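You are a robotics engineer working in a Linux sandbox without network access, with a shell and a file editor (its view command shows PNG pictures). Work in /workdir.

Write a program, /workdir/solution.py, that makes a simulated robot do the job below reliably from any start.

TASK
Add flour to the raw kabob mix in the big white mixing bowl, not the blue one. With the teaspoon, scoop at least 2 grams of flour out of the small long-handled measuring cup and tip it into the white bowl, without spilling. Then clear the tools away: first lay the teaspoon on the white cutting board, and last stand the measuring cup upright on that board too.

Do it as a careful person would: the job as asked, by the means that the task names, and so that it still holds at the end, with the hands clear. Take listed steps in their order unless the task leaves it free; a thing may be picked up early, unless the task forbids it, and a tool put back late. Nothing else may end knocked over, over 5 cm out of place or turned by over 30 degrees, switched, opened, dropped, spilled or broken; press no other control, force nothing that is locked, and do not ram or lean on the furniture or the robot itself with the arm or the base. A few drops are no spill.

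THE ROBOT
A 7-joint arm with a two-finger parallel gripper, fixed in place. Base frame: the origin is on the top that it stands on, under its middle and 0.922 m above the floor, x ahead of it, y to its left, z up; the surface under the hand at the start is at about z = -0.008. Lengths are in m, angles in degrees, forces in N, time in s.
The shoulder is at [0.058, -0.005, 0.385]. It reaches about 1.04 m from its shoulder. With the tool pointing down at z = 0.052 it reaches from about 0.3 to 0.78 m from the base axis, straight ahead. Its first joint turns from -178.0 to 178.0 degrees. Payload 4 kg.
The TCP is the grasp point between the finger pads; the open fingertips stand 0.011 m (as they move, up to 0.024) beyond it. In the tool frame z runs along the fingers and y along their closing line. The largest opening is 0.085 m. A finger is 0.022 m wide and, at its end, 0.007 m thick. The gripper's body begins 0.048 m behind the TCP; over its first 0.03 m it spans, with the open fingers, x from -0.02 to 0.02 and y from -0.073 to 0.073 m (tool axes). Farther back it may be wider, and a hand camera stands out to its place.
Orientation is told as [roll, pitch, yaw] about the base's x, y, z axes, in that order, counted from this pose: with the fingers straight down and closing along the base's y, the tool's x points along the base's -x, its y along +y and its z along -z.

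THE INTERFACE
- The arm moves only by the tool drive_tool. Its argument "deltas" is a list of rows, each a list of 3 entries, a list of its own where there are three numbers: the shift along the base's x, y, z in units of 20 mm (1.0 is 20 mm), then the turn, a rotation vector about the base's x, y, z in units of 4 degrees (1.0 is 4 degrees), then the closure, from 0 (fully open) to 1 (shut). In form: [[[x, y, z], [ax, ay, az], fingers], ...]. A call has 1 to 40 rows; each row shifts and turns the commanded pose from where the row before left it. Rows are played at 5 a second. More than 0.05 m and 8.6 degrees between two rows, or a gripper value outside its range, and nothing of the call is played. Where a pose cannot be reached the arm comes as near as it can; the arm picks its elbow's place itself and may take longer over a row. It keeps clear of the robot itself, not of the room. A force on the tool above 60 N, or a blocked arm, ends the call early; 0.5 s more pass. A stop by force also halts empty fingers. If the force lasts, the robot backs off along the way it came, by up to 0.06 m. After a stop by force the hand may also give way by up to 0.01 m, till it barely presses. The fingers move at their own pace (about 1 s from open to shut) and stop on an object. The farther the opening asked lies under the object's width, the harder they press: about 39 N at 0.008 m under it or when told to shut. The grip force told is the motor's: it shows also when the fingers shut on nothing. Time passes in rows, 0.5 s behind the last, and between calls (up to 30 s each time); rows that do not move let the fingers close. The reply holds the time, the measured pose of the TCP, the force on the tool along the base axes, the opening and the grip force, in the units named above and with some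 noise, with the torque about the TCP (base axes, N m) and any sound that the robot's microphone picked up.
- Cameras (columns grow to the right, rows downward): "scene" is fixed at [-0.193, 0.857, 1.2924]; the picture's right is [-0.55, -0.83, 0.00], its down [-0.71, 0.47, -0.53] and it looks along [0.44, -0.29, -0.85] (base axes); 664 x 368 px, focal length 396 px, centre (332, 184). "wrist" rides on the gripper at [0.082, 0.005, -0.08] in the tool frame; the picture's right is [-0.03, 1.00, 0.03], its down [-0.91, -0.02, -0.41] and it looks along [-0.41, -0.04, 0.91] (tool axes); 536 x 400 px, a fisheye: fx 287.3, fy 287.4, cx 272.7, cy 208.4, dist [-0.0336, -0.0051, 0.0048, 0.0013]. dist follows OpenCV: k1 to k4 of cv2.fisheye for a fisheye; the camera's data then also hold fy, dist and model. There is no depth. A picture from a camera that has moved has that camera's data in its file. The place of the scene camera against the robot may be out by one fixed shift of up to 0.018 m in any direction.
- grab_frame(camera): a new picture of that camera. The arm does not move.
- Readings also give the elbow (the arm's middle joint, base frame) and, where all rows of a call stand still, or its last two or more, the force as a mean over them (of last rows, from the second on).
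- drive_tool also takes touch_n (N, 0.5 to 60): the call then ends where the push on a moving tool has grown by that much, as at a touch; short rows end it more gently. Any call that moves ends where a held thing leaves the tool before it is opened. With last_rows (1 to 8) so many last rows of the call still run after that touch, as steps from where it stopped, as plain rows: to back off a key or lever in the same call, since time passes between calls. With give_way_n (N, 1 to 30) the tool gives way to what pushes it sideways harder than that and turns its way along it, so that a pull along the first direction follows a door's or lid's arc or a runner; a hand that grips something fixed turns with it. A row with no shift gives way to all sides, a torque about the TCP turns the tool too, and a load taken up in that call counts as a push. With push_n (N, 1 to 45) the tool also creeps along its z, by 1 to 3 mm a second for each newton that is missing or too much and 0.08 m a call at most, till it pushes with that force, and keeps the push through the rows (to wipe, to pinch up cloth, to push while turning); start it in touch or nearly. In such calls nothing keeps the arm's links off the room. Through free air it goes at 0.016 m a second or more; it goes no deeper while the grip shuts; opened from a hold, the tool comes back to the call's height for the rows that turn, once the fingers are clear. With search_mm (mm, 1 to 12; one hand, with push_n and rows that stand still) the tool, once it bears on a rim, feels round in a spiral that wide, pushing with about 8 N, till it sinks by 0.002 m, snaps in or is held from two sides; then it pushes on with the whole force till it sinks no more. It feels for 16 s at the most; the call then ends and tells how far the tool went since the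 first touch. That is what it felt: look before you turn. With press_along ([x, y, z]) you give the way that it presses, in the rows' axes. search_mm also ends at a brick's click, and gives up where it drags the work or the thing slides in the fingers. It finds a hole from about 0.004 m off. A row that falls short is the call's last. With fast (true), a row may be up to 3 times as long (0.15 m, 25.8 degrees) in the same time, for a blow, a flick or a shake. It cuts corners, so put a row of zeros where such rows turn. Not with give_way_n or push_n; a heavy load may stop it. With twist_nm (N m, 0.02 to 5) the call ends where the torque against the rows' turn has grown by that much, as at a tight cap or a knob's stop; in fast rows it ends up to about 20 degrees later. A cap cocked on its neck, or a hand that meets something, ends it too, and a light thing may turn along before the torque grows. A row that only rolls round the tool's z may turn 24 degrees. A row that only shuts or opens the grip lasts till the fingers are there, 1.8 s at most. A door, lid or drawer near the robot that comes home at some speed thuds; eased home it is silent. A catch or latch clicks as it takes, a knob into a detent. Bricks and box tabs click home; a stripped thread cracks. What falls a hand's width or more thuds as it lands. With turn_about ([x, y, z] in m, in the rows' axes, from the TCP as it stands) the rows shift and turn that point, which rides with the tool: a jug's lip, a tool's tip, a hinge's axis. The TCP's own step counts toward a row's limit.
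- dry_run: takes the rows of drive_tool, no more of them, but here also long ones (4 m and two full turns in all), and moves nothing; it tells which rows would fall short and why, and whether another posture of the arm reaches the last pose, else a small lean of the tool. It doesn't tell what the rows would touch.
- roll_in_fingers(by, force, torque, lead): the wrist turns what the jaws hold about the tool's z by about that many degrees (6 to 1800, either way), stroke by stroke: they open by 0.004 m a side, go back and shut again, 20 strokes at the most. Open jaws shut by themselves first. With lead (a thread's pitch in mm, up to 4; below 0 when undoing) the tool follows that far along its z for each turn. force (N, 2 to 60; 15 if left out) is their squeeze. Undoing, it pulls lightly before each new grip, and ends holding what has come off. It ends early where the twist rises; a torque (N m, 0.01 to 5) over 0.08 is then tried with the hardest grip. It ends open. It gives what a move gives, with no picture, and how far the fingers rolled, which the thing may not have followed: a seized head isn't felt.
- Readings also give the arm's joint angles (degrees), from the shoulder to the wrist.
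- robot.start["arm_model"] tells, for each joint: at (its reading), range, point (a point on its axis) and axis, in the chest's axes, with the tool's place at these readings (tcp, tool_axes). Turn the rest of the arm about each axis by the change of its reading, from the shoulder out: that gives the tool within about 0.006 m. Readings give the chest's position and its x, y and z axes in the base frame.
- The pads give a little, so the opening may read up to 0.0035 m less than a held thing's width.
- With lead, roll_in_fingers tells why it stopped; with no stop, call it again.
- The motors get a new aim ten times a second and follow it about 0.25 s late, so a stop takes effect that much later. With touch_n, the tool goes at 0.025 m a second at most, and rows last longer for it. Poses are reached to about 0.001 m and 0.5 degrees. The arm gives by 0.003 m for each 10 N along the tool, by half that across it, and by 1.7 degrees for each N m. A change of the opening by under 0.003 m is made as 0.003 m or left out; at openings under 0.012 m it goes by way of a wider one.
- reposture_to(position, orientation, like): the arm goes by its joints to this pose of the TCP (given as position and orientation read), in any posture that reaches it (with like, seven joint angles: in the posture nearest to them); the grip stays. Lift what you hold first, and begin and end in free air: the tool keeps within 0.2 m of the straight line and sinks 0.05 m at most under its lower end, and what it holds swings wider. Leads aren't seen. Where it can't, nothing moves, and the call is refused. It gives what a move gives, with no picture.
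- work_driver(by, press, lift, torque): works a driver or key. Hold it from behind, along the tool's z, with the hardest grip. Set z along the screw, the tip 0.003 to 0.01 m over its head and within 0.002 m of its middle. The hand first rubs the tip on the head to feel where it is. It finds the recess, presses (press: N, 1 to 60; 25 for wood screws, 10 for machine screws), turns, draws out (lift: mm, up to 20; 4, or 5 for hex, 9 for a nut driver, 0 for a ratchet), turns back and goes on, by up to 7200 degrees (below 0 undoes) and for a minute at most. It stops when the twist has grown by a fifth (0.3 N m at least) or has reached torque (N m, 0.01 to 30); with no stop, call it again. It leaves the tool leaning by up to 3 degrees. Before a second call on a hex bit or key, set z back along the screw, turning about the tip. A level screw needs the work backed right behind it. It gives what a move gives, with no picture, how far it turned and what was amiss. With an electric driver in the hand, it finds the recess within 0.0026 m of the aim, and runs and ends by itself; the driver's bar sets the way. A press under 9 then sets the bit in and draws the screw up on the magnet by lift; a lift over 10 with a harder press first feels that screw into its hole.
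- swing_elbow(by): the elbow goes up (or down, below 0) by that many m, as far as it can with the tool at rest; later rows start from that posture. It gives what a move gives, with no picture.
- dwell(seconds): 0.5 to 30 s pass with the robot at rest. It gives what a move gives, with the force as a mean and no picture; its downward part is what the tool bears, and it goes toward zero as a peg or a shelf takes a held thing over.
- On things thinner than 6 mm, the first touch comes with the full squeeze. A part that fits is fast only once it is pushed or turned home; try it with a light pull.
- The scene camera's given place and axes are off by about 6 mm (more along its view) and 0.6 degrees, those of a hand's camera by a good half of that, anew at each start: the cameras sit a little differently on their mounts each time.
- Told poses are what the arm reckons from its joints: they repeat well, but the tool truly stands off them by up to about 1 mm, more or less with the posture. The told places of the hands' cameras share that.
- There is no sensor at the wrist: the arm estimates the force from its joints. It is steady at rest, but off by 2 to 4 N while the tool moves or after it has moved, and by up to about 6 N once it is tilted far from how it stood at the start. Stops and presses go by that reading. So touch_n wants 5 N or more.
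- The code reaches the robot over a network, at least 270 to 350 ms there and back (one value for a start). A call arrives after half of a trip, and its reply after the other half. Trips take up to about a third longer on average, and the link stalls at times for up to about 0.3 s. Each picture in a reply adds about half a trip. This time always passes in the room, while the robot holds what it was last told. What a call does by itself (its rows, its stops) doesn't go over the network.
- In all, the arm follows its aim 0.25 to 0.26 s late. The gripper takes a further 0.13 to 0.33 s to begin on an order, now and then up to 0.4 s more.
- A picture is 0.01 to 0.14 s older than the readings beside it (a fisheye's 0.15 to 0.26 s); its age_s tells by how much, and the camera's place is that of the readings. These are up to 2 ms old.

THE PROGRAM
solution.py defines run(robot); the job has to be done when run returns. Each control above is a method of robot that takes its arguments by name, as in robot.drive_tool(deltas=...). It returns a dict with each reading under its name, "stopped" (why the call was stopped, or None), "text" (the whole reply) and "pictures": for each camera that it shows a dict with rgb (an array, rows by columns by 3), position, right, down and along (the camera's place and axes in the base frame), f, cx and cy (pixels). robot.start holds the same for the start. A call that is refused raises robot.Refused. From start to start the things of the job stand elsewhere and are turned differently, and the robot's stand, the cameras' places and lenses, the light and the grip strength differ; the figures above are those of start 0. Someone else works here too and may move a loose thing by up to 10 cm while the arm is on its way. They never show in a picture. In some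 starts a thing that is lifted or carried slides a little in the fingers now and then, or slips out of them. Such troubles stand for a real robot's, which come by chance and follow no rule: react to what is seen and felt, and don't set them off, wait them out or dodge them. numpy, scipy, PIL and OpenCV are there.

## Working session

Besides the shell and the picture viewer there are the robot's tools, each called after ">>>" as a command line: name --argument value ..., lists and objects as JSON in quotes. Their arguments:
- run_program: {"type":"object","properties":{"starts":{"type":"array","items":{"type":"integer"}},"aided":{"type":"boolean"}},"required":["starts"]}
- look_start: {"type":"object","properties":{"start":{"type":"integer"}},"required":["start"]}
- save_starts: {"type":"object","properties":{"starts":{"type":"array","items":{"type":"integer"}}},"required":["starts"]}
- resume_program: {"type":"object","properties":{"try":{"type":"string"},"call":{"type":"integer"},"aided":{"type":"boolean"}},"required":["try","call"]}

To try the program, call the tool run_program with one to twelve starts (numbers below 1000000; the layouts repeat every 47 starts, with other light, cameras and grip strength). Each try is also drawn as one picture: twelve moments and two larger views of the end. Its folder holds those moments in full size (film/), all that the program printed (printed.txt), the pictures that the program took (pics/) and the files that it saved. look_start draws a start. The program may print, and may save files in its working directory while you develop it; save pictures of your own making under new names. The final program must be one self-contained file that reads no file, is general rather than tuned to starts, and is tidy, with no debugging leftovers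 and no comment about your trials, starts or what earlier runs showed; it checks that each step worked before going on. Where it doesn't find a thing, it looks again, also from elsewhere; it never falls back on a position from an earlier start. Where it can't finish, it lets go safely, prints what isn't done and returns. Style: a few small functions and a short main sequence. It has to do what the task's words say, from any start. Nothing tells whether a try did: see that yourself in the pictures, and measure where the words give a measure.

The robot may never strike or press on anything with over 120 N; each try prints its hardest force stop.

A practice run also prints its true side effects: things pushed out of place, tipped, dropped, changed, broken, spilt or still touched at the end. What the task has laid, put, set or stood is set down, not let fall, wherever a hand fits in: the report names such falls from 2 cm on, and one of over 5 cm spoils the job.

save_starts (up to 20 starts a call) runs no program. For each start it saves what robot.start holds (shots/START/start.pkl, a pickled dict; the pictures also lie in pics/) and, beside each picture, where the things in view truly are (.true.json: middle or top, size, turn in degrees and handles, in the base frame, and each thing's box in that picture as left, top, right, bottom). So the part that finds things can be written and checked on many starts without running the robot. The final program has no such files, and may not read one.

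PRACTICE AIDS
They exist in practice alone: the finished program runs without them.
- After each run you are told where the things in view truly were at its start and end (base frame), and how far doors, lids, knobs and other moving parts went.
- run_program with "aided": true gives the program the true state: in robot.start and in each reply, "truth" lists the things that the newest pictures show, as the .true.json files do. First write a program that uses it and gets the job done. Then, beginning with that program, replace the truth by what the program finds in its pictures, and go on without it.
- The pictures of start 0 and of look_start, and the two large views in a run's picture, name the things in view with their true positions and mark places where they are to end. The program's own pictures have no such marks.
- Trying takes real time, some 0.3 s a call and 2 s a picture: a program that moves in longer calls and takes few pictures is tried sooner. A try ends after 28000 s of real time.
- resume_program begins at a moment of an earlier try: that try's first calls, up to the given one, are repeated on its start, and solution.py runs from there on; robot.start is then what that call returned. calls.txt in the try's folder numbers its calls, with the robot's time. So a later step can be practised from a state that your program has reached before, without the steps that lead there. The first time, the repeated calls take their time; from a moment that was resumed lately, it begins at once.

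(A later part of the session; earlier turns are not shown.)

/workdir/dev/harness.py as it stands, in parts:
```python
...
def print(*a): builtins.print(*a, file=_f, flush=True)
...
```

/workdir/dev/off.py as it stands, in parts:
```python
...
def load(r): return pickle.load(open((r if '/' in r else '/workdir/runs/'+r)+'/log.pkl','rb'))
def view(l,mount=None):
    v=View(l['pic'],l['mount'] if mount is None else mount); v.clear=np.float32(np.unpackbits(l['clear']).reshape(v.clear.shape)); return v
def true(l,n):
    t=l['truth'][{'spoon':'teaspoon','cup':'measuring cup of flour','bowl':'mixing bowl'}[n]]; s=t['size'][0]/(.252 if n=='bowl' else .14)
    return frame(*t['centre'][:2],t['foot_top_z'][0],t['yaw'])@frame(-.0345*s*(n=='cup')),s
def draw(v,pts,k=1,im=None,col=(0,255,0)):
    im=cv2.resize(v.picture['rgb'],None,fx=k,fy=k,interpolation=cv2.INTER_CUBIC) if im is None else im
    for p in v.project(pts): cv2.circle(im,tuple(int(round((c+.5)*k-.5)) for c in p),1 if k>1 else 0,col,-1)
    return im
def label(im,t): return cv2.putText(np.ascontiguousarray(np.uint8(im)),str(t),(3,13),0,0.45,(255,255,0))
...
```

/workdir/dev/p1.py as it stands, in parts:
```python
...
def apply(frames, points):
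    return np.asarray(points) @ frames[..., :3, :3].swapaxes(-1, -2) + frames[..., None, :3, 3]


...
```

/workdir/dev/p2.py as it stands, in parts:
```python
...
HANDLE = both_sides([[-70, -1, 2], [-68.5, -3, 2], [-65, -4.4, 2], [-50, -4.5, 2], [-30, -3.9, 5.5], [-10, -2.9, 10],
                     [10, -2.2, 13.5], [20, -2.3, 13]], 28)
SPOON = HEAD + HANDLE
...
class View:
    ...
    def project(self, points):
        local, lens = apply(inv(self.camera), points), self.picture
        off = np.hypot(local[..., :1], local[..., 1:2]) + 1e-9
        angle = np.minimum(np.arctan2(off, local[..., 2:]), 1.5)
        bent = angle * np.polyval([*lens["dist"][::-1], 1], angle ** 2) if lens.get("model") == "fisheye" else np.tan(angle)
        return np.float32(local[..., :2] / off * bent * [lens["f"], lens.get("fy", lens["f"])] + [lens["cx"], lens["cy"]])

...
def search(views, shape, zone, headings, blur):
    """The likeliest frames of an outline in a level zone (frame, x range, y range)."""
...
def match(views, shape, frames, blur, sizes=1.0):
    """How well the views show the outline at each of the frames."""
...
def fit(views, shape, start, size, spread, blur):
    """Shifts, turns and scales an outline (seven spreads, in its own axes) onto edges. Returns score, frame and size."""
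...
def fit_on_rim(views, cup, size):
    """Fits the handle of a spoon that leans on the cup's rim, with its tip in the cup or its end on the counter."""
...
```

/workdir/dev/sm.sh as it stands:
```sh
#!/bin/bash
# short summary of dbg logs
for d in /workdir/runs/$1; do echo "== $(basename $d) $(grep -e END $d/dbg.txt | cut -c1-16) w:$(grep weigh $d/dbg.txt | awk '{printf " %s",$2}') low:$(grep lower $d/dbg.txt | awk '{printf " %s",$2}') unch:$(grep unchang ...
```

>>> run_program --starts '[4,5,6,11,10,27]' --aided true

```text
start 4: the program ran to its end; ended at 141 s after 53 calls; force stops 0; side effects: none; picture: runs/019_start4/film.png
truly, at the start (base frame, m): teaspoon middle [0.592, 0.402, 0.0], turned 103.0 degrees; measuring cup of flour middle [0.544, 0.265, 0.015], turned -113.0 degrees; mixing bowl middle [0.752, 0.107, 0.05], turned -17.0 degrees; cutting board middle [0.397, 0.737, -0.002], turned -49.0 degrees; bamboo skewer middle [0.479, 0.543, 0.006], turned 39.0 degrees; bamboo skewer middle [0.468, 0.552, 0.006], turned 41.0 degrees; bamboo skewer middle [0.477, 0.55, 0.006], turned 40.0 degrees; bamboo skewer middle [0.465, 0.559, 0.006], turned 42.0 degrees; bamboo skewer middle [0.463, 0.566, 0.006], turned 43.0 degrees; piece of green pepper middle [0.431, 0.64, 0.016], turned -110.0 degrees
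truly, at the end (base frame, m): teaspoon middle [0.547, 0.335, 0.039], turned -71.0 degrees; measuring cup of flour middle [0.544, 0.265, 0.015], turned -113.0 degrees; mixing bowl middle [0.752, 0.107, 0.05], turned -17.0 degrees; cutting board middle [0.397, 0.737, -0.002], turned -49.0 degrees; bamboo skewer middle [0.479, 0.543, 0.006], turned 39.0 degrees; bamboo skewer middle [0.477, 0.55, 0.006], turned 40.0 degrees; bamboo skewer middle [0.468, 0.552, 0.006], turned 41.0 degrees; bamboo skewer middle [0.465, 0.559, 0.006], turned 42.0 degrees; bamboo skewer middle [0.463, 0.566, 0.006], turned 43.0 degrees; tomato wedge middle [0.49, 0.642, 0.018], turned 111.0 degrees; piece of green pepper middle [0.431, 0.64, 0.016], turned -110.0 degrees; piece of red onion middle [0.58, 0.639, 0.011], turned 51.0 degrees; piece of green pepper middle [0.47, 0.657, 0.016], turned -112.0 degrees; tomato wedge middle [0.539, 0.675, 0.018], turned -81.0 degrees; raw kabob mix middle [0.752, 0.107, 0.019]; piece of green pepper middle [0.394, 0.681, 0.012], turned -51.0 degrees
EXCEPTION

start 5: the program ran to its end; ended at 194 s after 78 calls; force stops 0; side effects: none; picture: runs/019_start5/film.png
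truly, at the start (base frame, m): teaspoon middle [0.485, 0.409, -0.002], turned 52.0 degrees; measuring cup of flour middle [0.644, 0.368, 0.013], turned -174.0 degrees; mixing bowl middle [0.746, 0.081, 0.049], turned 53.0 degrees; cutting board middle [0.324, 0.714, -0.003], turned -47.0 degrees; bamboo skewer middle [0.414, 0.527, 0.004], turned 41.0 degrees; bamboo skewer middle [0.411, 0.534, 0.004], turned 42.0 degrees; bamboo skewer middle [0.402, 0.535, 0.004], turned 43.0 degrees; bamboo skewer middle [0.399, 0.542, 0.004], turned 44.0 degrees; bamboo skewer middle [0.397, 0.549, 0.004], turned 45.0 degrees; tomato wedge middle [0.418, 0.622, 0.017], turned 113.0 degrees; piece of red onion middle [0.505, 0.62, 0.01], turned 53.0 degrees; piece of green pepper middle [0.362, 0.621, 0.013], turned -109.0 degrees; piece of green pepper middle [0.399, 0.637, 0.015], turned -112.0 degrees
truly, at the end (base frame, m): teaspoon middle [0.657, 0.4, 0.036], turned -52.0 degrees; measuring cup of flour middle [0.645, 0.367, 0.013], turned -174.0 degrees; mixing bowl middle [0.746, 0.081, 0.049], turned 53.0 degrees; cutting board middle [0.324, 0.714, -0.003], turned -47.0 degrees; bamboo skewer middle [0.414, 0.527, 0.004], turned 41.0 degrees; bamboo skewer middle [0.411, 0.534, 0.004], turned 42.0 degrees; piece of red onion middle [0.505, 0.62, 0.01], turned 53.0 degrees; bamboo skewer middle [0.402, 0.535, 0.004], turned 43.0 degrees; bamboo skewer middle [0.399, 0.542, 0.004], turned 44.0 degrees; bamboo skewer middle [0.397, 0.549, 0.004], turned 45.0 degrees; piece of red onion middle [0.549, 0.664, 0.01], turned 33.0 degrees; tomato wedge middle [0.418, 0.622, 0.017], turned 113.0 degrees; tomato wedge middle [0.464, 0.655, 0.017], turned -79.0 degrees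; tomato wedge middle [0.495, 0.678, 0.017], turned -72.0 degrees; piece of green pepper middle [0.399, 0.637, 0.015], turned -112.0 degrees; piece of green pepper middle [0.362, 0.621, 0.013], turned -109.0 degrees
EXCEPTION

start 6: the program ran to its end; ended at 140 s after 56 calls; force stops 0; side effects: none; picture: runs/019_start6/film.png
truly, at the start (base frame, m): teaspoon middle [0.415, 0.506, 0.001], turned 51.0 degrees; measuring cup of flour middle [0.505, 0.438, 0.016], turned 7.0 degrees; mixing bowl middle [0.695, 0.215, 0.051], turned 46.0 degrees; cutting board middle [0.214, 0.784, 0.0], turned -38.0 degrees; raw kabob mix middle [0.694, 0.215, 0.02]; potted orchid middle [0.821, 0.065, 0.495], turned -24.0 degrees; pillar candle middle [0.781, -0.066, 0.361], turned -11.0 degrees; pastry brush middle [0.415, -0.022, 0.0], turned 138.0 degrees
truly, at the end (base frame, m): teaspoon middle [0.451, 0.462, 0.039], turned -51.0 degrees; measuring cup of flour middle [0.506, 0.437, 0.016], turned 7.0 degrees; mixing bowl middle [0.695, 0.215, 0.051], turned 46.0 degrees; cutting board middle [0.214, 0.784, 0.0], turned -38.0 degrees; bamboo skewer middle [0.327, 0.612, 0.008], turned 50.0 degrees; bamboo skewer middle [0.323, 0.619, 0.008], turned 51.0 degrees; bamboo skewer middle [0.314, 0.619, 0.008], turned 52.0 degrees; bamboo skewer middle [0.311, 0.625, 0.008], turned 53.0 degrees; bamboo skewer middle [0.307, 0.632, 0.008], turned 53.0 degrees; tomato wedge middle [0.32, 0.71, 0.019], turned 122.0 degrees; piece of red onion middle [0.407, 0.724, 0.014], turned 62.0 degrees; piece of green pepper middle [0.264, 0.697, 0.017], turned -100.0 degrees; piece of green pepper middle [0.299, 0.721, 0.017], turned -103.0 degrees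; tomato wedge middle [0.362, 0.751, 0.019], turned -71.0 degrees; piece of red onion middle [0.446, 0.777, 0.014], turned 42.0 degrees; tomato wedge middle [0.39, 0.78, 0.019], turned -63.0 degrees
EXCEPTION

start 11: the program ran to its end; ended at 118 s after 52 calls; force stops 0; side effects: none; picture: runs/019_start11/film.png
truly, at the start (base frame, m): teaspoon middle [0.457, 0.534, 0.004], turned 42.0 degrees; measuring cup of flour middle [0.535, 0.461, 0.019], turned 100.0 degrees; mixing bowl middle [0.729, 0.244, 0.054], turned -100.0 degrees; cutting board middle [0.254, 0.83, 0.003], turned -39.0 degrees
truly, at the end (base frame, m): teaspoon middle [0.514, 0.46, 0.042], turned -47.0 degrees; measuring cup of flour middle [0.533, 0.463, 0.019], turned 100.0 degrees; mixing bowl middle [0.729, 0.244, 0.054], turned -100.0 degrees; cutting board middle [0.254, 0.83, 0.003], turned -39.0 degrees; bamboo skewer middle [0.368, 0.657, 0.011], turned 49.0 degrees; bamboo skewer middle [0.365, 0.663, 0.011], turned 50.0 degrees; bamboo skewer middle [0.356, 0.663, 0.011], turned 51.0 degrees; bamboo skewer middle [0.352, 0.67, 0.011], turned 52.0 degrees; bamboo skewer middle [0.348, 0.677, 0.011], turned 53.0 degrees; piece of red onion middle [0.447, 0.764, 0.017], turned 61.0 degrees; tomato wedge middle [0.361, 0.753, 0.022], turned 121.0 degrees; raw kabob mix middle [0.729, 0.244, 0.023]; piece of green pepper middle [0.305, 0.743, 0.019], turned -101.0 degrees; piece of green pepper middle [0.339, 0.764, 0.02], turned -104.0 degrees; tomato wedge middle [0.402, 0.792, 0.022], turned -71.0 degrees; piece of red onion middle [0.485, 0.814, 0.016], turned 41.0 degrees
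EXCEPTION

start 10: the program ran to its end; ended at 125 s after 52 calls; force stops 0; side effects: teaspoon tipped; picture: runs/019_start10/film.png
truly, at the start (base frame, m): teaspoon middle [0.6, 0.498, 0.005], turned -27.0 degrees; measuring cup of flour middle [0.574, 0.343, 0.02], turned -20.0 degrees; mixing bowl middle [0.724, 0.144, 0.056], turned 34.0 degrees; cutting board middle [0.341, 0.76, 0.004], turned -47.0 degrees; piece of green pepper middle [0.342, 0.704, 0.019], turned -49.0 degrees; short zucchini piece middle [0.302, 0.753, 0.023], turned -175.0 degrees; piece of green pepper middle [0.382, 0.664, 0.021], turned -108.0 degrees
truly, at the end (base frame, m): teaspoon middle [0.525, 0.392, 0.05], turned -60.0 degrees; measuring cup of flour middle [0.577, 0.337, 0.02], turned -20.0 degrees; mixing bowl middle [0.724, 0.144, 0.056], turned 34.0 degrees; cutting board middle [0.341, 0.76, 0.004], turned -47.0 degrees; bamboo skewer middle [0.435, 0.568, 0.012], turned 41.0 degrees; bamboo skewer middle [0.432, 0.575, 0.012], turned 42.0 degrees; bamboo skewer middle [0.423, 0.577, 0.012], turned 43.0 degrees; bamboo skewer middle [0.42, 0.584, 0.012], turned 44.0 degrees; bamboo skewer middle [0.417, 0.591, 0.012], turned 45.0 degrees; tomato wedge middle [0.439, 0.666, 0.024], turned 113.0 degrees; piece of red onion middle [0.527, 0.663, 0.018], turned 53.0 degrees; piece of green pepper middle [0.382, 0.664, 0.021], turned -108.0 degrees; piece of green pepper middle [0.419, 0.681, 0.022], turned -111.0 degrees; tomato wedge middle [0.485, 0.699, 0.024], turned -79.0 degrees; piece of red onion middle [0.572, 0.708, 0.018], turned 33.0 degrees; tomato wedge middle [0.517, 0.723, 0.024], turned -72.0 degrees
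EXCEPTION

start 27: the program ran to its end; ended at 286 s after 105 calls; force stops 0; side effects: none; picture: runs/019_start27/film.png
truly, at the start (base frame, m): teaspoon middle [0.294, 0.398, 0.002], turned 147.0 degrees; measuring cup of flour middle [0.13, 0.268, 0.017], turned 157.0 degrees; mixing bowl middle [0.357, 0.028, 0.051], turned 12.0 degrees; cutting board middle [0.252, 0.727, 0.001], turned -84.0 degrees; piece of red onion middle [0.34, 0.545, 0.014], turned 16.0 degrees; bamboo skewer middle [0.213, 0.525, 0.009], turned 4.0 degrees; piece of red onion middle [0.4, 0.554, 0.014], turned -4.0 degrees; bamboo skewer middle [0.215, 0.532, 0.009], turned 5.0 degrees; bamboo skewer middle [0.209, 0.538, 0.009], turned 6.0 degrees; bamboo skewer middle [0.211, 0.546, 0.009], turned 7.0 degrees; tomato wedge middle [0.328, 0.597, 0.02], turned -116.0 degrees; bamboo skewer middle [0.213, 0.553, 0.009], turned 8.0 degrees; tomato wedge middle [0.273, 0.598, 0.02], turned 76.0 degrees; tomato wedge middle [0.366, 0.597, 0.02], turned -109.0 degrees; piece of green pepper middle [0.266, 0.621, 0.019], turned -148.0 degrees; piece of green pepper middle [0.313, 0.647, 0.022], turned -117.0 degrees
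truly, at the end (base frame, m): teaspoon middle [0.199, 0.239, 0.04], turned 158.0 degrees; measuring cup of flour middle [0.131, 0.268, 0.017], turned 157.0 degrees; mixing bowl middle [0.357, 0.028, 0.051], turned 12.0 degrees; cutting board middle [0.252, 0.727, 0.001], turned -84.0 degrees; raw kabob mix middle [0.357, 0.028, 0.021]; bamboo skewer middle [0.213, 0.525, 0.009], turned 4.0 degrees; bamboo skewer middle [0.215, 0.532, 0.009], turned 5.0 degrees; framed landscape print middle [0.645, 0.064, 0.139], turned -152.0 degrees; bamboo skewer middle [0.209, 0.538, 0.009], turned 6.0 degrees; bamboo skewer middle [0.211, 0.546, 0.009], turned 7.0 degrees; potted orchid middle [0.181, -0.222, 0.49], turned -67.0 degrees; small easel middle [0.663, 0.031, 0.13], turned -152.0 degrees; bamboo skewer middle [0.213, 0.553, 0.009], turned 8.0 degrees; piece of red onion middle [0.34, 0.545, 0.014], turned 16.0 degrees
EXCEPTION
```

```bash
cd /workdir/dev && ./sm.sh '019*' | grep -v File | cut -c1-200; grep -h -e TRUTH -e DROP -e ' board ' ../runs/019*/dbg.txt | cut -c1-330; cat > t12.py <<'E'
from off import *
rows=[]
for r in sorted(glob.glob('/workdir/runs/019*')):
    L=load(r); V=[view(l) for l in L[-3:]]; l=L[-1]; cup,_=true(l,'cup'); t=l['truth']['teaspoon']
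    t0=time.time(); sc,at,size=fit_on_rim(V,l['est']['measuring cup'][0],l['est']['teaspoon'][1]); t0=time.time()-t0
    fl=max((fit(V,SPOON,a,1.0,[.002,.002,0,2,0,0,.012],.75) for a in search(V,SPOON,(l['counter'],(.22,.75),(-.42,.16)),range(0,360,3),.75)),key=lambda x:x[0])
    print(r[-7:],'%.2f flat %.2f'%(sc,fl[0]),Rotation.from_matrix(at[:3,:3]).as_euler('ZYX',degrees=True).round(),t['yaw'],t['tilt'],((apply(inv(at),[t['centre']])[0]-[0,0,.007])*1000).round(1),'%.1fs'%t0)
    row=[]
    for v in V:
        im=draw(v,apply(at,np.concatenate(SPOON))[::3],2); c=(v.project(at[None,:3,3])[0]*2).astype(int); im=np.pad(im,((160,160),(160,160),(0,0)))
        row.append(label(im[c[1]:c[1]+320,c[0]+20:c[0]+300],r[-7:]))
    rows.append(np.hstack(row))
cv2.imwrite('m.png',np.vstack([np.hstack(rows[i:i+2]) for i in (0,2,4)])[...,::-1])
E
python3 t12.py
```

```text
== 019_start10 END 124.3 0.0 w: low: 0.5 unch: z: -0.0018 -0.002
   #14 add_flour/scoop/look_at     print('    TRUTH', _T['teaspoon']); raise KeyError
   #14 add_flour/scoop/look_at KeyError
== 019_start11 END 117.9 0.0 w: low: -0.5 unch: z: -0.0018 -0.003
   #14 add_flour/scoop/look_at     print('    TRUTH', _T['teaspoon']); raise KeyError
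   #14 add_flour/scoop/look_at KeyError
== 019_start27 END 285.5 0.0 w: low: 0.9 2.6 -0.7 0.7 1.7 0.6 unch: z: -0.0048 -0.005
   #1 survey/scan/look_at     REFUSED reposture_to it found no way there; nothing moved
   #13 take_spoon/lift/insist     REFUSED reposture_to it found no way there; nothing moved
   #14 add_flour/scoop/check_hold Trouble: the spoon has slid in the fingers
   #15 add_flour/turn_spoon/put_down     check teaspoon False [0.1] ([-3.8, -9.0, 0.2], -20.0, -0.016) 2
   #20 take_spoon/lift/insist     REFUSED reposture_to it found no way there; nothing moved
   #24 add_flour/scoop/look_at     REFUSED reposture_to it found no way there; nothing moved
   #24 add_flour/scoop/look_at     STOPPED drive_tool stopped in row 1: the arm was blocked (upper arm on something outside); the commanded pose is now the measured one [-30.2, 27.6, -76.0, 135.1, 25.
   #25 add_flour/scoop/look_at     print('    TRUTH', _T['teaspoon']); raise KeyError
   #25 add_flour/scoop/look_at KeyError
== 019_start4 END 140.5 0.0 w: low: 1.0 unch: z: -0.0075 -0.007
   #14 add_flour/scoop/look_at     print('    TRUTH', _T['teaspoon']); raise KeyError
   #14 add_flour/scoop/look_at KeyError
== 019_start5 END 193.3 0.0 w: low: 0.2 -1.0 0.2 unch: z: -0.0092 -0.009
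   #9 take_spoon/lift/insist     STOPPED drive_tool stopped in row 7: the held thing left the tool; the commanded pose is now the measured one [59.0, 56.3, 27.8, 115.0, -130.8, 33.1, 130.9]
   #9 take_spoon/lift/insist Trouble: stopped in row 7: the held thing left the tool; the commanded pose is now the measured one
   #20 add_flour/scoop/look_at     print('    TRUTH', _T['teaspoon']); raise KeyError
   #20 add_flour/scoop/look_at KeyError
== 019_start6 END 139.8 0.0 w: low: -0.2 0.9 unch: z: -0.0053 -0.006
   #15 add_flour/scoop/look_at     print('    TRUTH', _T['teaspoon']); raise KeyError
   #15 add_flour/scoop/look_at KeyError
    board (array([9., 4., 6.]), -2.0)
    DROP 12
    TRUTH {'name': 'teaspoon', 'centre': [0.525, 0.392, 0.05], 'size': [0.14, 0.029, 0.014], 'yaw': -60.0, 'tilt': 38, 'foot_top_z': [0.001, 0.098], 'handles': [[0.517, 0.405, 0.062]]}
    print('    TRUTH', _T['teaspoon']); raise KeyError
    board (array([ 3., -2.,  5.]), -1.0)
    DROP 7
    TRUTH {'name': 'teaspoon', 'centre': [0.514, 0.46, 0.042], 'size': [0.14, 0.029, 0.014], 'yaw': -47.0, 'tilt': 24, 'foot_top_z': [0.006, 0.078], 'handles': [[0.501, 0.474, 0.05]]}
    print('    TRUTH', _T['teaspoon']); raise KeyError
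    board (array([-3., 11.,  6.]), -0.0)
    DROP 7
    TRUTH {'name': 'teaspoon', 'centre': [0.199, 0.239, 0.04], 'size': [0.135, 0.028, 0.014], 'yaw': 158.0, 'tilt': 27, 'foot_top_z': [0.003, 0.077], 'handles': [[0.215, 0.233, 0.048]]}
    print('    TRUTH', _T['teaspoon']); raise KeyError
    board (array([ 8., 14.,  5.]), 1.0)
    DROP 27
    TRUTH {'name': 'teaspoon', 'centre': [0.547, 0.335, 0.039], 'size': [0.14, 0.029, 0.014], 'yaw': -71.0, 'tilt': 34, 'foot_top_z': [-0.006, 0.084], 'handles': [[0.542, 0.35, 0.05]]}
    print('    TRUTH', _T['teaspoon']); raise KeyError
    board (array([2., 6., 6.]), -2.0)
    DROP 22
    TRUTH {'name': 'teaspoon', 'centre': [0.657, 0.4, 0.036], 'size': [0.14, 0.029, 0.014], 'yaw': -52.0, 'tilt': 32, 'foot_top_z': [-0.007, 0.079], 'handles': [[0.647, 0.413, 0.046]]}
    print('    TRUTH', _T['teaspoon']); raise KeyError
    board (array([-2., -5.,  5.]), -0.0)
    DROP 17
    TRUTH {'name': 'teaspoon', 'centre': [0.451, 0.462, 0.039], 'size': [0.137, 0.028, 0.014], 'yaw': -51.0, 'tilt': 36, 'foot_top_z': [-0.007, 0.085], 'handles': [[0.441, 0.475, 0.05]]}
    print('    TRUTH', _T['teaspoon']); raise KeyError
start10 0.51 flat 0.20 [-60.  40.  -0.] -60.0 38 [ 0.8 -0.6  1.9] 1.3s
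start11 0.39 flat 0.19 [-47.  26.   1.] -47.0 24 [0.8 1.5 1.7] 1.4s
start27 0.43 flat 0.27 [165.  55.  -1.] 158.0 27 [10.3  0.6  5.1] 1.3s
_start4 0.44 flat 0.18 [-71.  36.  -2.] -71.0 34 [ 0.  -0.3  1.8] 1.3s
_start5 0.27 flat 0.14 [-51.  32.  -4.] -52.0 32 [13.1  0.8  0.9] 1.4s
_start6 0.40 flat 0.15 [-52.  36.  -3.] -51.0 36 [-1.2 -0.7 -0.2] 1.4s
```

View /workdir/dev/m.png

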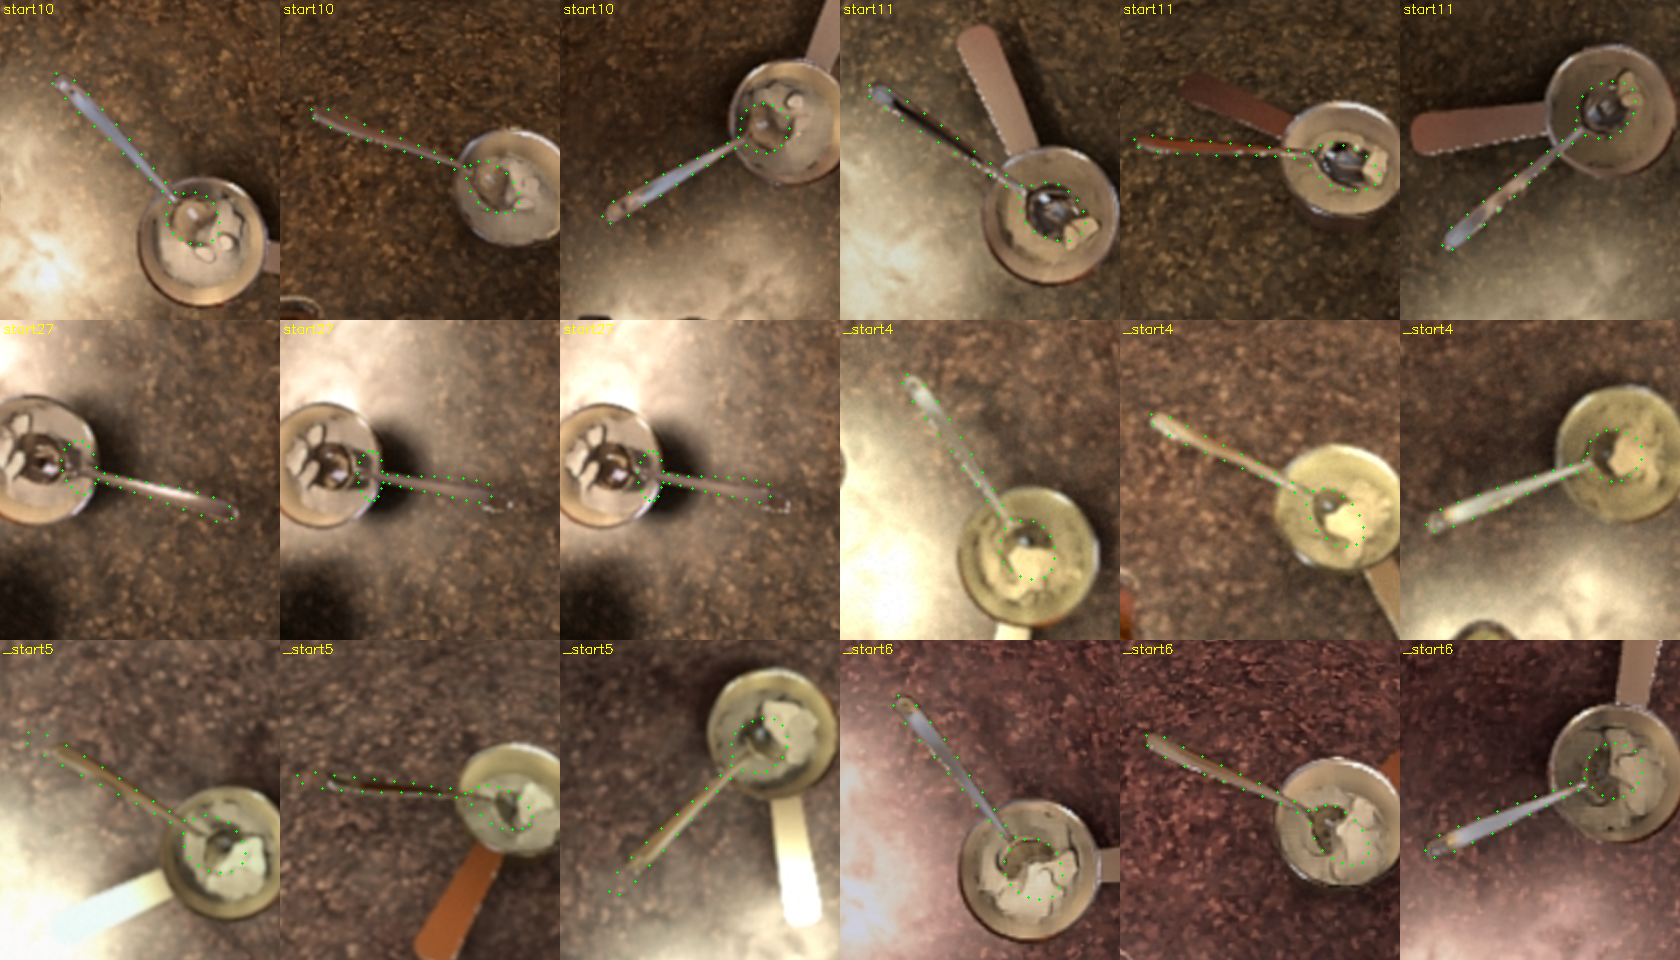

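```bash
cd /workdir/dev && cat > t13.py <<'E'
from off import *
for r in sorted(glob.glob('/workdir/runs/01[489]*')):
    L=load(r); i=0
    while i<len(L)-3:
        if all(l['tag'].endswith('seek/look_at') for l in L[i:i+3]) and L[i]['est']['measuring cup'][0] is not None:
            V=[view(l) for l in L[i:i+3]]; l=L[i+2]
            sc,at,size=fit_on_rim(V,l['est']['measuring cup'][0],l['est']['teaspoon'][1])
            fl=max((fit(V,SPOON,a,1.0,[.002,.002,0,2,0,0,.012],.75) for a in search(V,SPOON,(l['counter'],(.22,.75),(-.42,.16)),range(0,360,3),.75)),key=lambda x:x[0])
            print(r[-11:],i,'rim %.2f flat %.2f flat-handle %.2f'%(sc,fl[0],match(V,HANDLE,fl[1][None],.75,fl[2])[0]),Rotation.from_matrix(at[:3,:3]).as_euler('ZYX',degrees=True).round(),'dist %.3f'%norm(fl[1][:2,3]-l['est']['measuring cup'][0][:2,3]),flush=True); i+=2
        i+=1
E
python3 t13.py; cut -c1-260 ../runs/019_start27/dbg.txt | head -70
```

```text
/014_start1 12 rim 0.19 flat 0.26 flat-handle 0.29 [ -9. -23.  -1.] dist 0.063
/014_start1 18 rim 0.19 flat 0.34 flat-handle 0.34 [-33. -22.   1.] dist 0.066
/014_start1 24 rim 0.19 flat 0.34 flat-handle 0.34 [-34. -20.   0.] dist 0.065
014_start13 10 rim 0.25 flat 0.30 flat-handle 0.29 [ 57. -21.   0.] dist 0.086
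014_start20 10 rim 0.40 flat 0.36 flat-handle 0.30 [-164.  -50.    0.] dist 0.176
014_start20 20 rim 0.36 flat 0.37 flat-handle 0.35 [139. -30.  -1.] dist 0.212
014_start33 10 rim 0.35 flat 0.38 flat-handle 0.52 [148. -37.   2.] dist 0.131
018_start60 16 rim 0.28 flat 0.35 flat-handle 0.30 [ 70. -27.   1.] dist 0.108
/018_start8 10 rim 0.17 flat 0.35 flat-handle 0.33 [175. -32.   0.] dist 0.110
/018_start8 25 rim 0.25 flat 0.24 flat-handle 0.24 [-44. -22.   0.] dist 0.049
/018_start8 31 rim 0.22 flat 0.29 flat-handle 0.31 [ 78. -34.   2.] dist 0.112
019_start27 16 rim 0.36 flat 0.34 flat-handle 0.33 [ 15. -39.   0.] dist 0.189
/019_start5 10 rim 0.31 flat 0.34 flat-handle 0.34 [-163.  -25.   -1.] dist 0.203
#0 survey/scan/look_at 8.9 [ 79  26  -1  95   8  37 -24] 0.0853
#1 survey/scan/look_at 18.9 [ 18  22  -3 136 -57  31 124] 0.0853
    REFUSED reposture_to it found no way there; nothing moved
#2 survey/scan/look_at 22.4 [ 78  15  -1 126  -3  44  34] 0.0853
#3 survey/scan/look_at 28.4 [ 71  12   2 135  24  34 -53] 0.0853
#4 survey/scan/look_at 32.7 [ 40  11  -4 136 -20  39  -1] 0.0853
#5 survey/scan/look_at 41.5 [  59   -1   -2  134   18   65 -144] 0.0853
    calib [-3.2 -0.2  1.8] -0.0048 -0.005
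    spot white bowl True [0.35 0.11 0.08] ([0.0, 0.9, 0.2], -96.0, 0.004) 0
    spot measuring cup True [0.61 0.18 0.11] ([-0.8, -1.0, -0.3], 0.1, 0.013) 0
    spot teaspoon True [0.26 0.19 0.15] ([-0.3, -1.5, 0.2], 1.6, 0.027) 0
    board (array([-3., 11.,  6.]), -0.0)
#6 get_ready/see_board/look_at 62.1 [ 84  61  -2  36   6  72 -18] 0.0853
#7 get_ready/see_board/look_at 66.1 [ 81  36  -2  88   6  45 -22] 0.0853
    best take_spoon room 19 [[28.0, 35.0, -126.0], [33.0, 29.0, -132.0]]
#8 take_spoon/reach_for/insist 74.2 [  73   50    5  102   22   33 -119] 0.0853
    check teaspoon True [0.39] ([-0.8, -0.5, 0.2], 0.8, 0.027) 1
    lower 0.9
#9 take_spoon/lift/insist 82.9 [  74   57    6  101   23   27 -123] 0.0237
    check teaspoon True [0.14] ([1.2, -0.7, 0.2], 0.5, 0.02) -2
    best turn_spoon room 17 [[-35.0, 29.0, 121.0], [36.0, 51.0, -151.0]]
    lower 2.6
#10 add_flour/turn_spoon/put_down 118.5 [ 48  48  -5 108 -27  27 115] 0.0853
    check teaspoon True [0.31] ([0.2, -0.4, 0.2], 0.9, 0.016) -2
    best take_spoon room 17 [[33.0, 56.0, -147.0], [35.0, 51.0, -151.0]]
#11 take_spoon/reach_for/insist 136.7 [  85   58    4   90   30   54 -144] 0.0853
    check teaspoon True [0.28] ([2.1, -3.7, 0.2], -0.8, -0.013) -19
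    lower -0.7
#12 take_spoon/level_spoon/insist 146.8 [  85   58    4   91   29   54 -145] 0.05
    check teaspoon True [0.27] ([1.4, -3.8, 0.2], -2.3, -0.022) -20
    lower 0.7
#13 take_spoon/lift/insist 155.2 [  85   64    4   88   30   50 -148] 0.0239
    check teaspoon True [0.26] ([0.9, -0.0, 0.2], 0.4, -0.016) 2
    best scoop room 4 [[47.0, 32.0, 14.0], [-55.0, 36.0, -180.0]]
    REFUSED reposture_to it found no way there; nothing moved
#14 add_flour/scoop/check_hold 172.7 [ 56  45 -44 133  68  57  -9] 0.0028
    hold [0.2] [0.9 0.4 2. ] [-3.6 -0.5 -0.9] [-0.1  3.9 -2. ] 39.5
Trouble: the spoon has slid in the fingers
    best turn_spoon room 17 [[31.0, 59.0, -146.0], [36.0, 51.0, -151.0]]
    lower 1.7
#15 add_flour/turn_spoon/put_down 197.3 [  89   59   13   88   19   54 -136] 0.0848
    check teaspoon False [0.1] ([-3.8, -9.0, 0.2], -20.0, -0.016) 2
#16 put_down/seek/look_at 211.4 [ 48  20  -2 125 -34  28  80] 0.0848
#17 put_down/seek/look_at 216.9 [ 61  14   1 133  -3  16   5] 0.0848
#18 put_down/seek/look_at 222.8 [ 84  28   2 113  34  44 -83] 0.0848
    spot teaspoon True [0.34 0.2  0.2 ] ([-0.6, 0.0, 0.2], -0.0, 0.029) 2
    best take_spoon room 17 [[48.0, 44.0, -145.0], [53.0, 40.0, -152.0]]
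#19 take_spoon/reach_for/insist 232.7 [  88   54    6  103   44   40 -141] 0.0848
    check teaspoon True [0.26] ([0.4, -0.1, 0.2], -0.3, 0.021) 2
    lower 0.6
#20 take_spoon/lift/insist 241.5 [  90   62    8  101   44   35 -145] 0.0239
    check teaspoon True [0.23] ([0.4, 0.1, 0.2], -0.1, 0.02) 3
    best scoop room 5 [[54.0, 31.0, 18.0], [-75.0, 33.0, -163.0]]
    REFUSED reposture_to it found no way there; nothing moved
#21 add_flour/scoop/check_hold 258.4 [ 56  45 -45 135  72  57  -1] 0.0069
    hold [0.3] [ 7.5 -0.2  3.1] [ 0.5 -3.1 -0.6] [ 1.2 -0.3 -0.3] 1.0
#22 add_flour/scoop/insist 258.4 [ 56  45 -45 135  72  57  -1] 0.0069
    check measuring cup True [0.43] ([-0.3, -1.5, -0.3], 0.1, 0.013) 0
    DROP 7
#23 add_flour/scoop/look_at 278.1 [ 36  12  -2 136 -26  38  54] 0.0853
#24 add_flour/scoop/look_at 280.3 [ 26  10   1 137 -25  37  68] 0.0853
    REFUSED reposture_to it found no way there; nothing moved
    STOPPED drive_tool stopped in row 1: the arm was blocked (upper arm on something outside); the commanded pose is now the measured one [-30.2, 27.6, -76.0, 135.1, 25.1, 36.6, 10.2]
#25 add_flour/scoop/look_at 285.5 [-30  28 -76 135  25  37  10] 0.0853
    TRUTH {'name': 'teaspoon', 'centre': [0.199, 0.239, 0.04], 'size': [0.135, 0.028, 0.014], 'yaw': 158.0, 'tilt': 27, 'foot_top_z': [0.003, 0.077], 'handles': [[0.215, 0.233, 0.048]]}
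Traceback (most recent call last):
  File "solution.py", line 934, in run
    try: _run(_Robot(robot))
         ~~~~^^^^^^^^^^^^^^^
  File "solution.py", line 860, in run
```

```bash
cd /workdir && echo scoop; grep -h -A1 'scoop/check_hold' runs/01[3489]*/dbg.txt | grep ' hold' | sed 's/.*hold \[\([0-9. -]*\)\].*/\1/' | sort -n | tr '\n' ' '; echo; echo pour; grep -h -A1 'pour/check_hold' runs/01[3489]*/dbg.txt | grep ' hold' | sed 's/.*hold \[\([0-9. -]*\)\].*/\1/' | sort -n | tr '\n' ' '; cd dev; python3 - <<'E'
from off import *
print()
for r in sorted(glob.glob('/workdir/runs/019*')):
    L=load(r); print(r[-7:],[(i,l['tag'].split('/')[1],l['truth']['teaspoon'].get('tilt')) for i,l in enumerate(L) if 'take_spoon' in l['tag'] or 'put_down' in l['tag']])
E
grep -h -B1 'check teaspoon' ../runs/019*/dbg.txt | grep check | cut -c1-100
```

```text
scoop
0.03 0.03 0.05 0.05 0.05 0.06 0.07 0.08 0.1 0.1 0.1 0.1 0.2 0.21 0.26 0.29 0.29 0.29 0.3 0.3 0.32 0.33 0.34 0.35 0.36 0.37 0.37 0.38 0.38 0.38 0.39 0.39 0.4 0.4 0.41 0.42 0.43 0.43 0.44 0.44 0.45 0.46 0.46 0.46 0.47 0.53 
pour
0.33 0.35 0.36 0.37 0.38 0.39 0.39 0.39 0.39 0.41 0.42 0.42 0.43 0.43 0.43 0.43 0.43 0.44 0.44 0.45 0.45 0.5 
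start10 [(8, 'reach_for', 0), (9, 'lift', 0)]
start11 [(8, 'reach_for', 0), (9, 'lift', 0)]
start27 [(8, 'reach_for', 0), (9, 'lift', 0), (10, 'turn_spoon', 0), (11, 'reach_for', 0), (12, 'level_spoon', 0), (13, 'lift', 0), (15, 'turn_spoon', 5), (16, 'seek', 5), (17, 'seek', 5), (18, 'seek', 5), (19, 'reach_for', 5), (20, 'lift', 5)]
_start4 [(8, 'reach_for', 0), (9, 'lift', 0)]
_start5 [(8, 'reach_for', 0), (9, 'lift', 0), (13, 'reach_for', 13), (14, 'level_spoon', 0), (15, 'lift', 0)]
_start6 [(8, 'reach_for', 0), (9, 'level_spoon', 0), (10, 'lift', 0)]
    check teaspoon True [0.29] ([-2.5, 1.0, 0.2], 1.1, -0.023) 1
    check teaspoon True [0.3] ([1.2, -0.0, 0.2], -0.6, -0.017) -1
    check teaspoon True [0.41] ([-1.8, -1.2, 1.2], -0.5, -0.001) -4
    check teaspoon True [0.34] ([-0.8, -1.2, 1.2], -0.4, -0.001) -1
    check teaspoon True [0.39] ([-0.8, -0.5, 0.2], 0.8, 0.027) 1
    check teaspoon True [0.14] ([1.2, -0.7, 0.2], 0.5, 0.02) -2
    check teaspoon True [0.31] ([0.2, -0.4, 0.2], 0.9, 0.016) -2
    check teaspoon True [0.28] ([2.1, -3.7, 0.2], -0.8, -0.013) -19
    check teaspoon True [0.27] ([1.4, -3.8, 0.2], -2.3, -0.022) -20
    check teaspoon True [0.26] ([0.9, -0.0, 0.2], 0.4, -0.016) 2
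    check teaspoon False [0.1] ([-3.8, -9.0, 0.2], -20.0, -0.016) 2
    check teaspoon True [0.26] ([0.4, -0.1, 0.2], -0.3, 0.021) 2
    check teaspoon True [0.23] ([0.4, 0.1, 0.2], -0.1, 0.02) 3
    check teaspoon True [0.33] ([0.8, -0.9, -0.5], -0.1, -0.002) -2
    check teaspoon True [0.26] ([-2.5, -2.8, -0.5], 2.5, 0.01) 1
    check teaspoon True [0.29] ([-0.2, -1.0, -0.2], 0.4, 0.006) -1
    check teaspoon True [0.32] ([0.1, -1.2, -0.2], 0.2, 0.013) 0
    check teaspoon True [0.35] ([-1.8, -3.1, -0.2], -0.3, 0.006) -12
    check teaspoon True [0.37] ([-0.7, -2.1, -0.2], 0.5, 0.01) -5
    check teaspoon True [0.26] ([-1.7, -1.8, -0.2], 0.6, 0.013) -2
    check teaspoon True [0.37] ([0.6, -3.8, 0.7], -0.9, -0.003) -14
    check teaspoon True [0.36] ([1.2, -2.2, 0.7], -0.0, 0.013) -5
    check teaspoon True [0.31] ([0.7, -1.6, 0.7], 0.5, 0.01) 1
```

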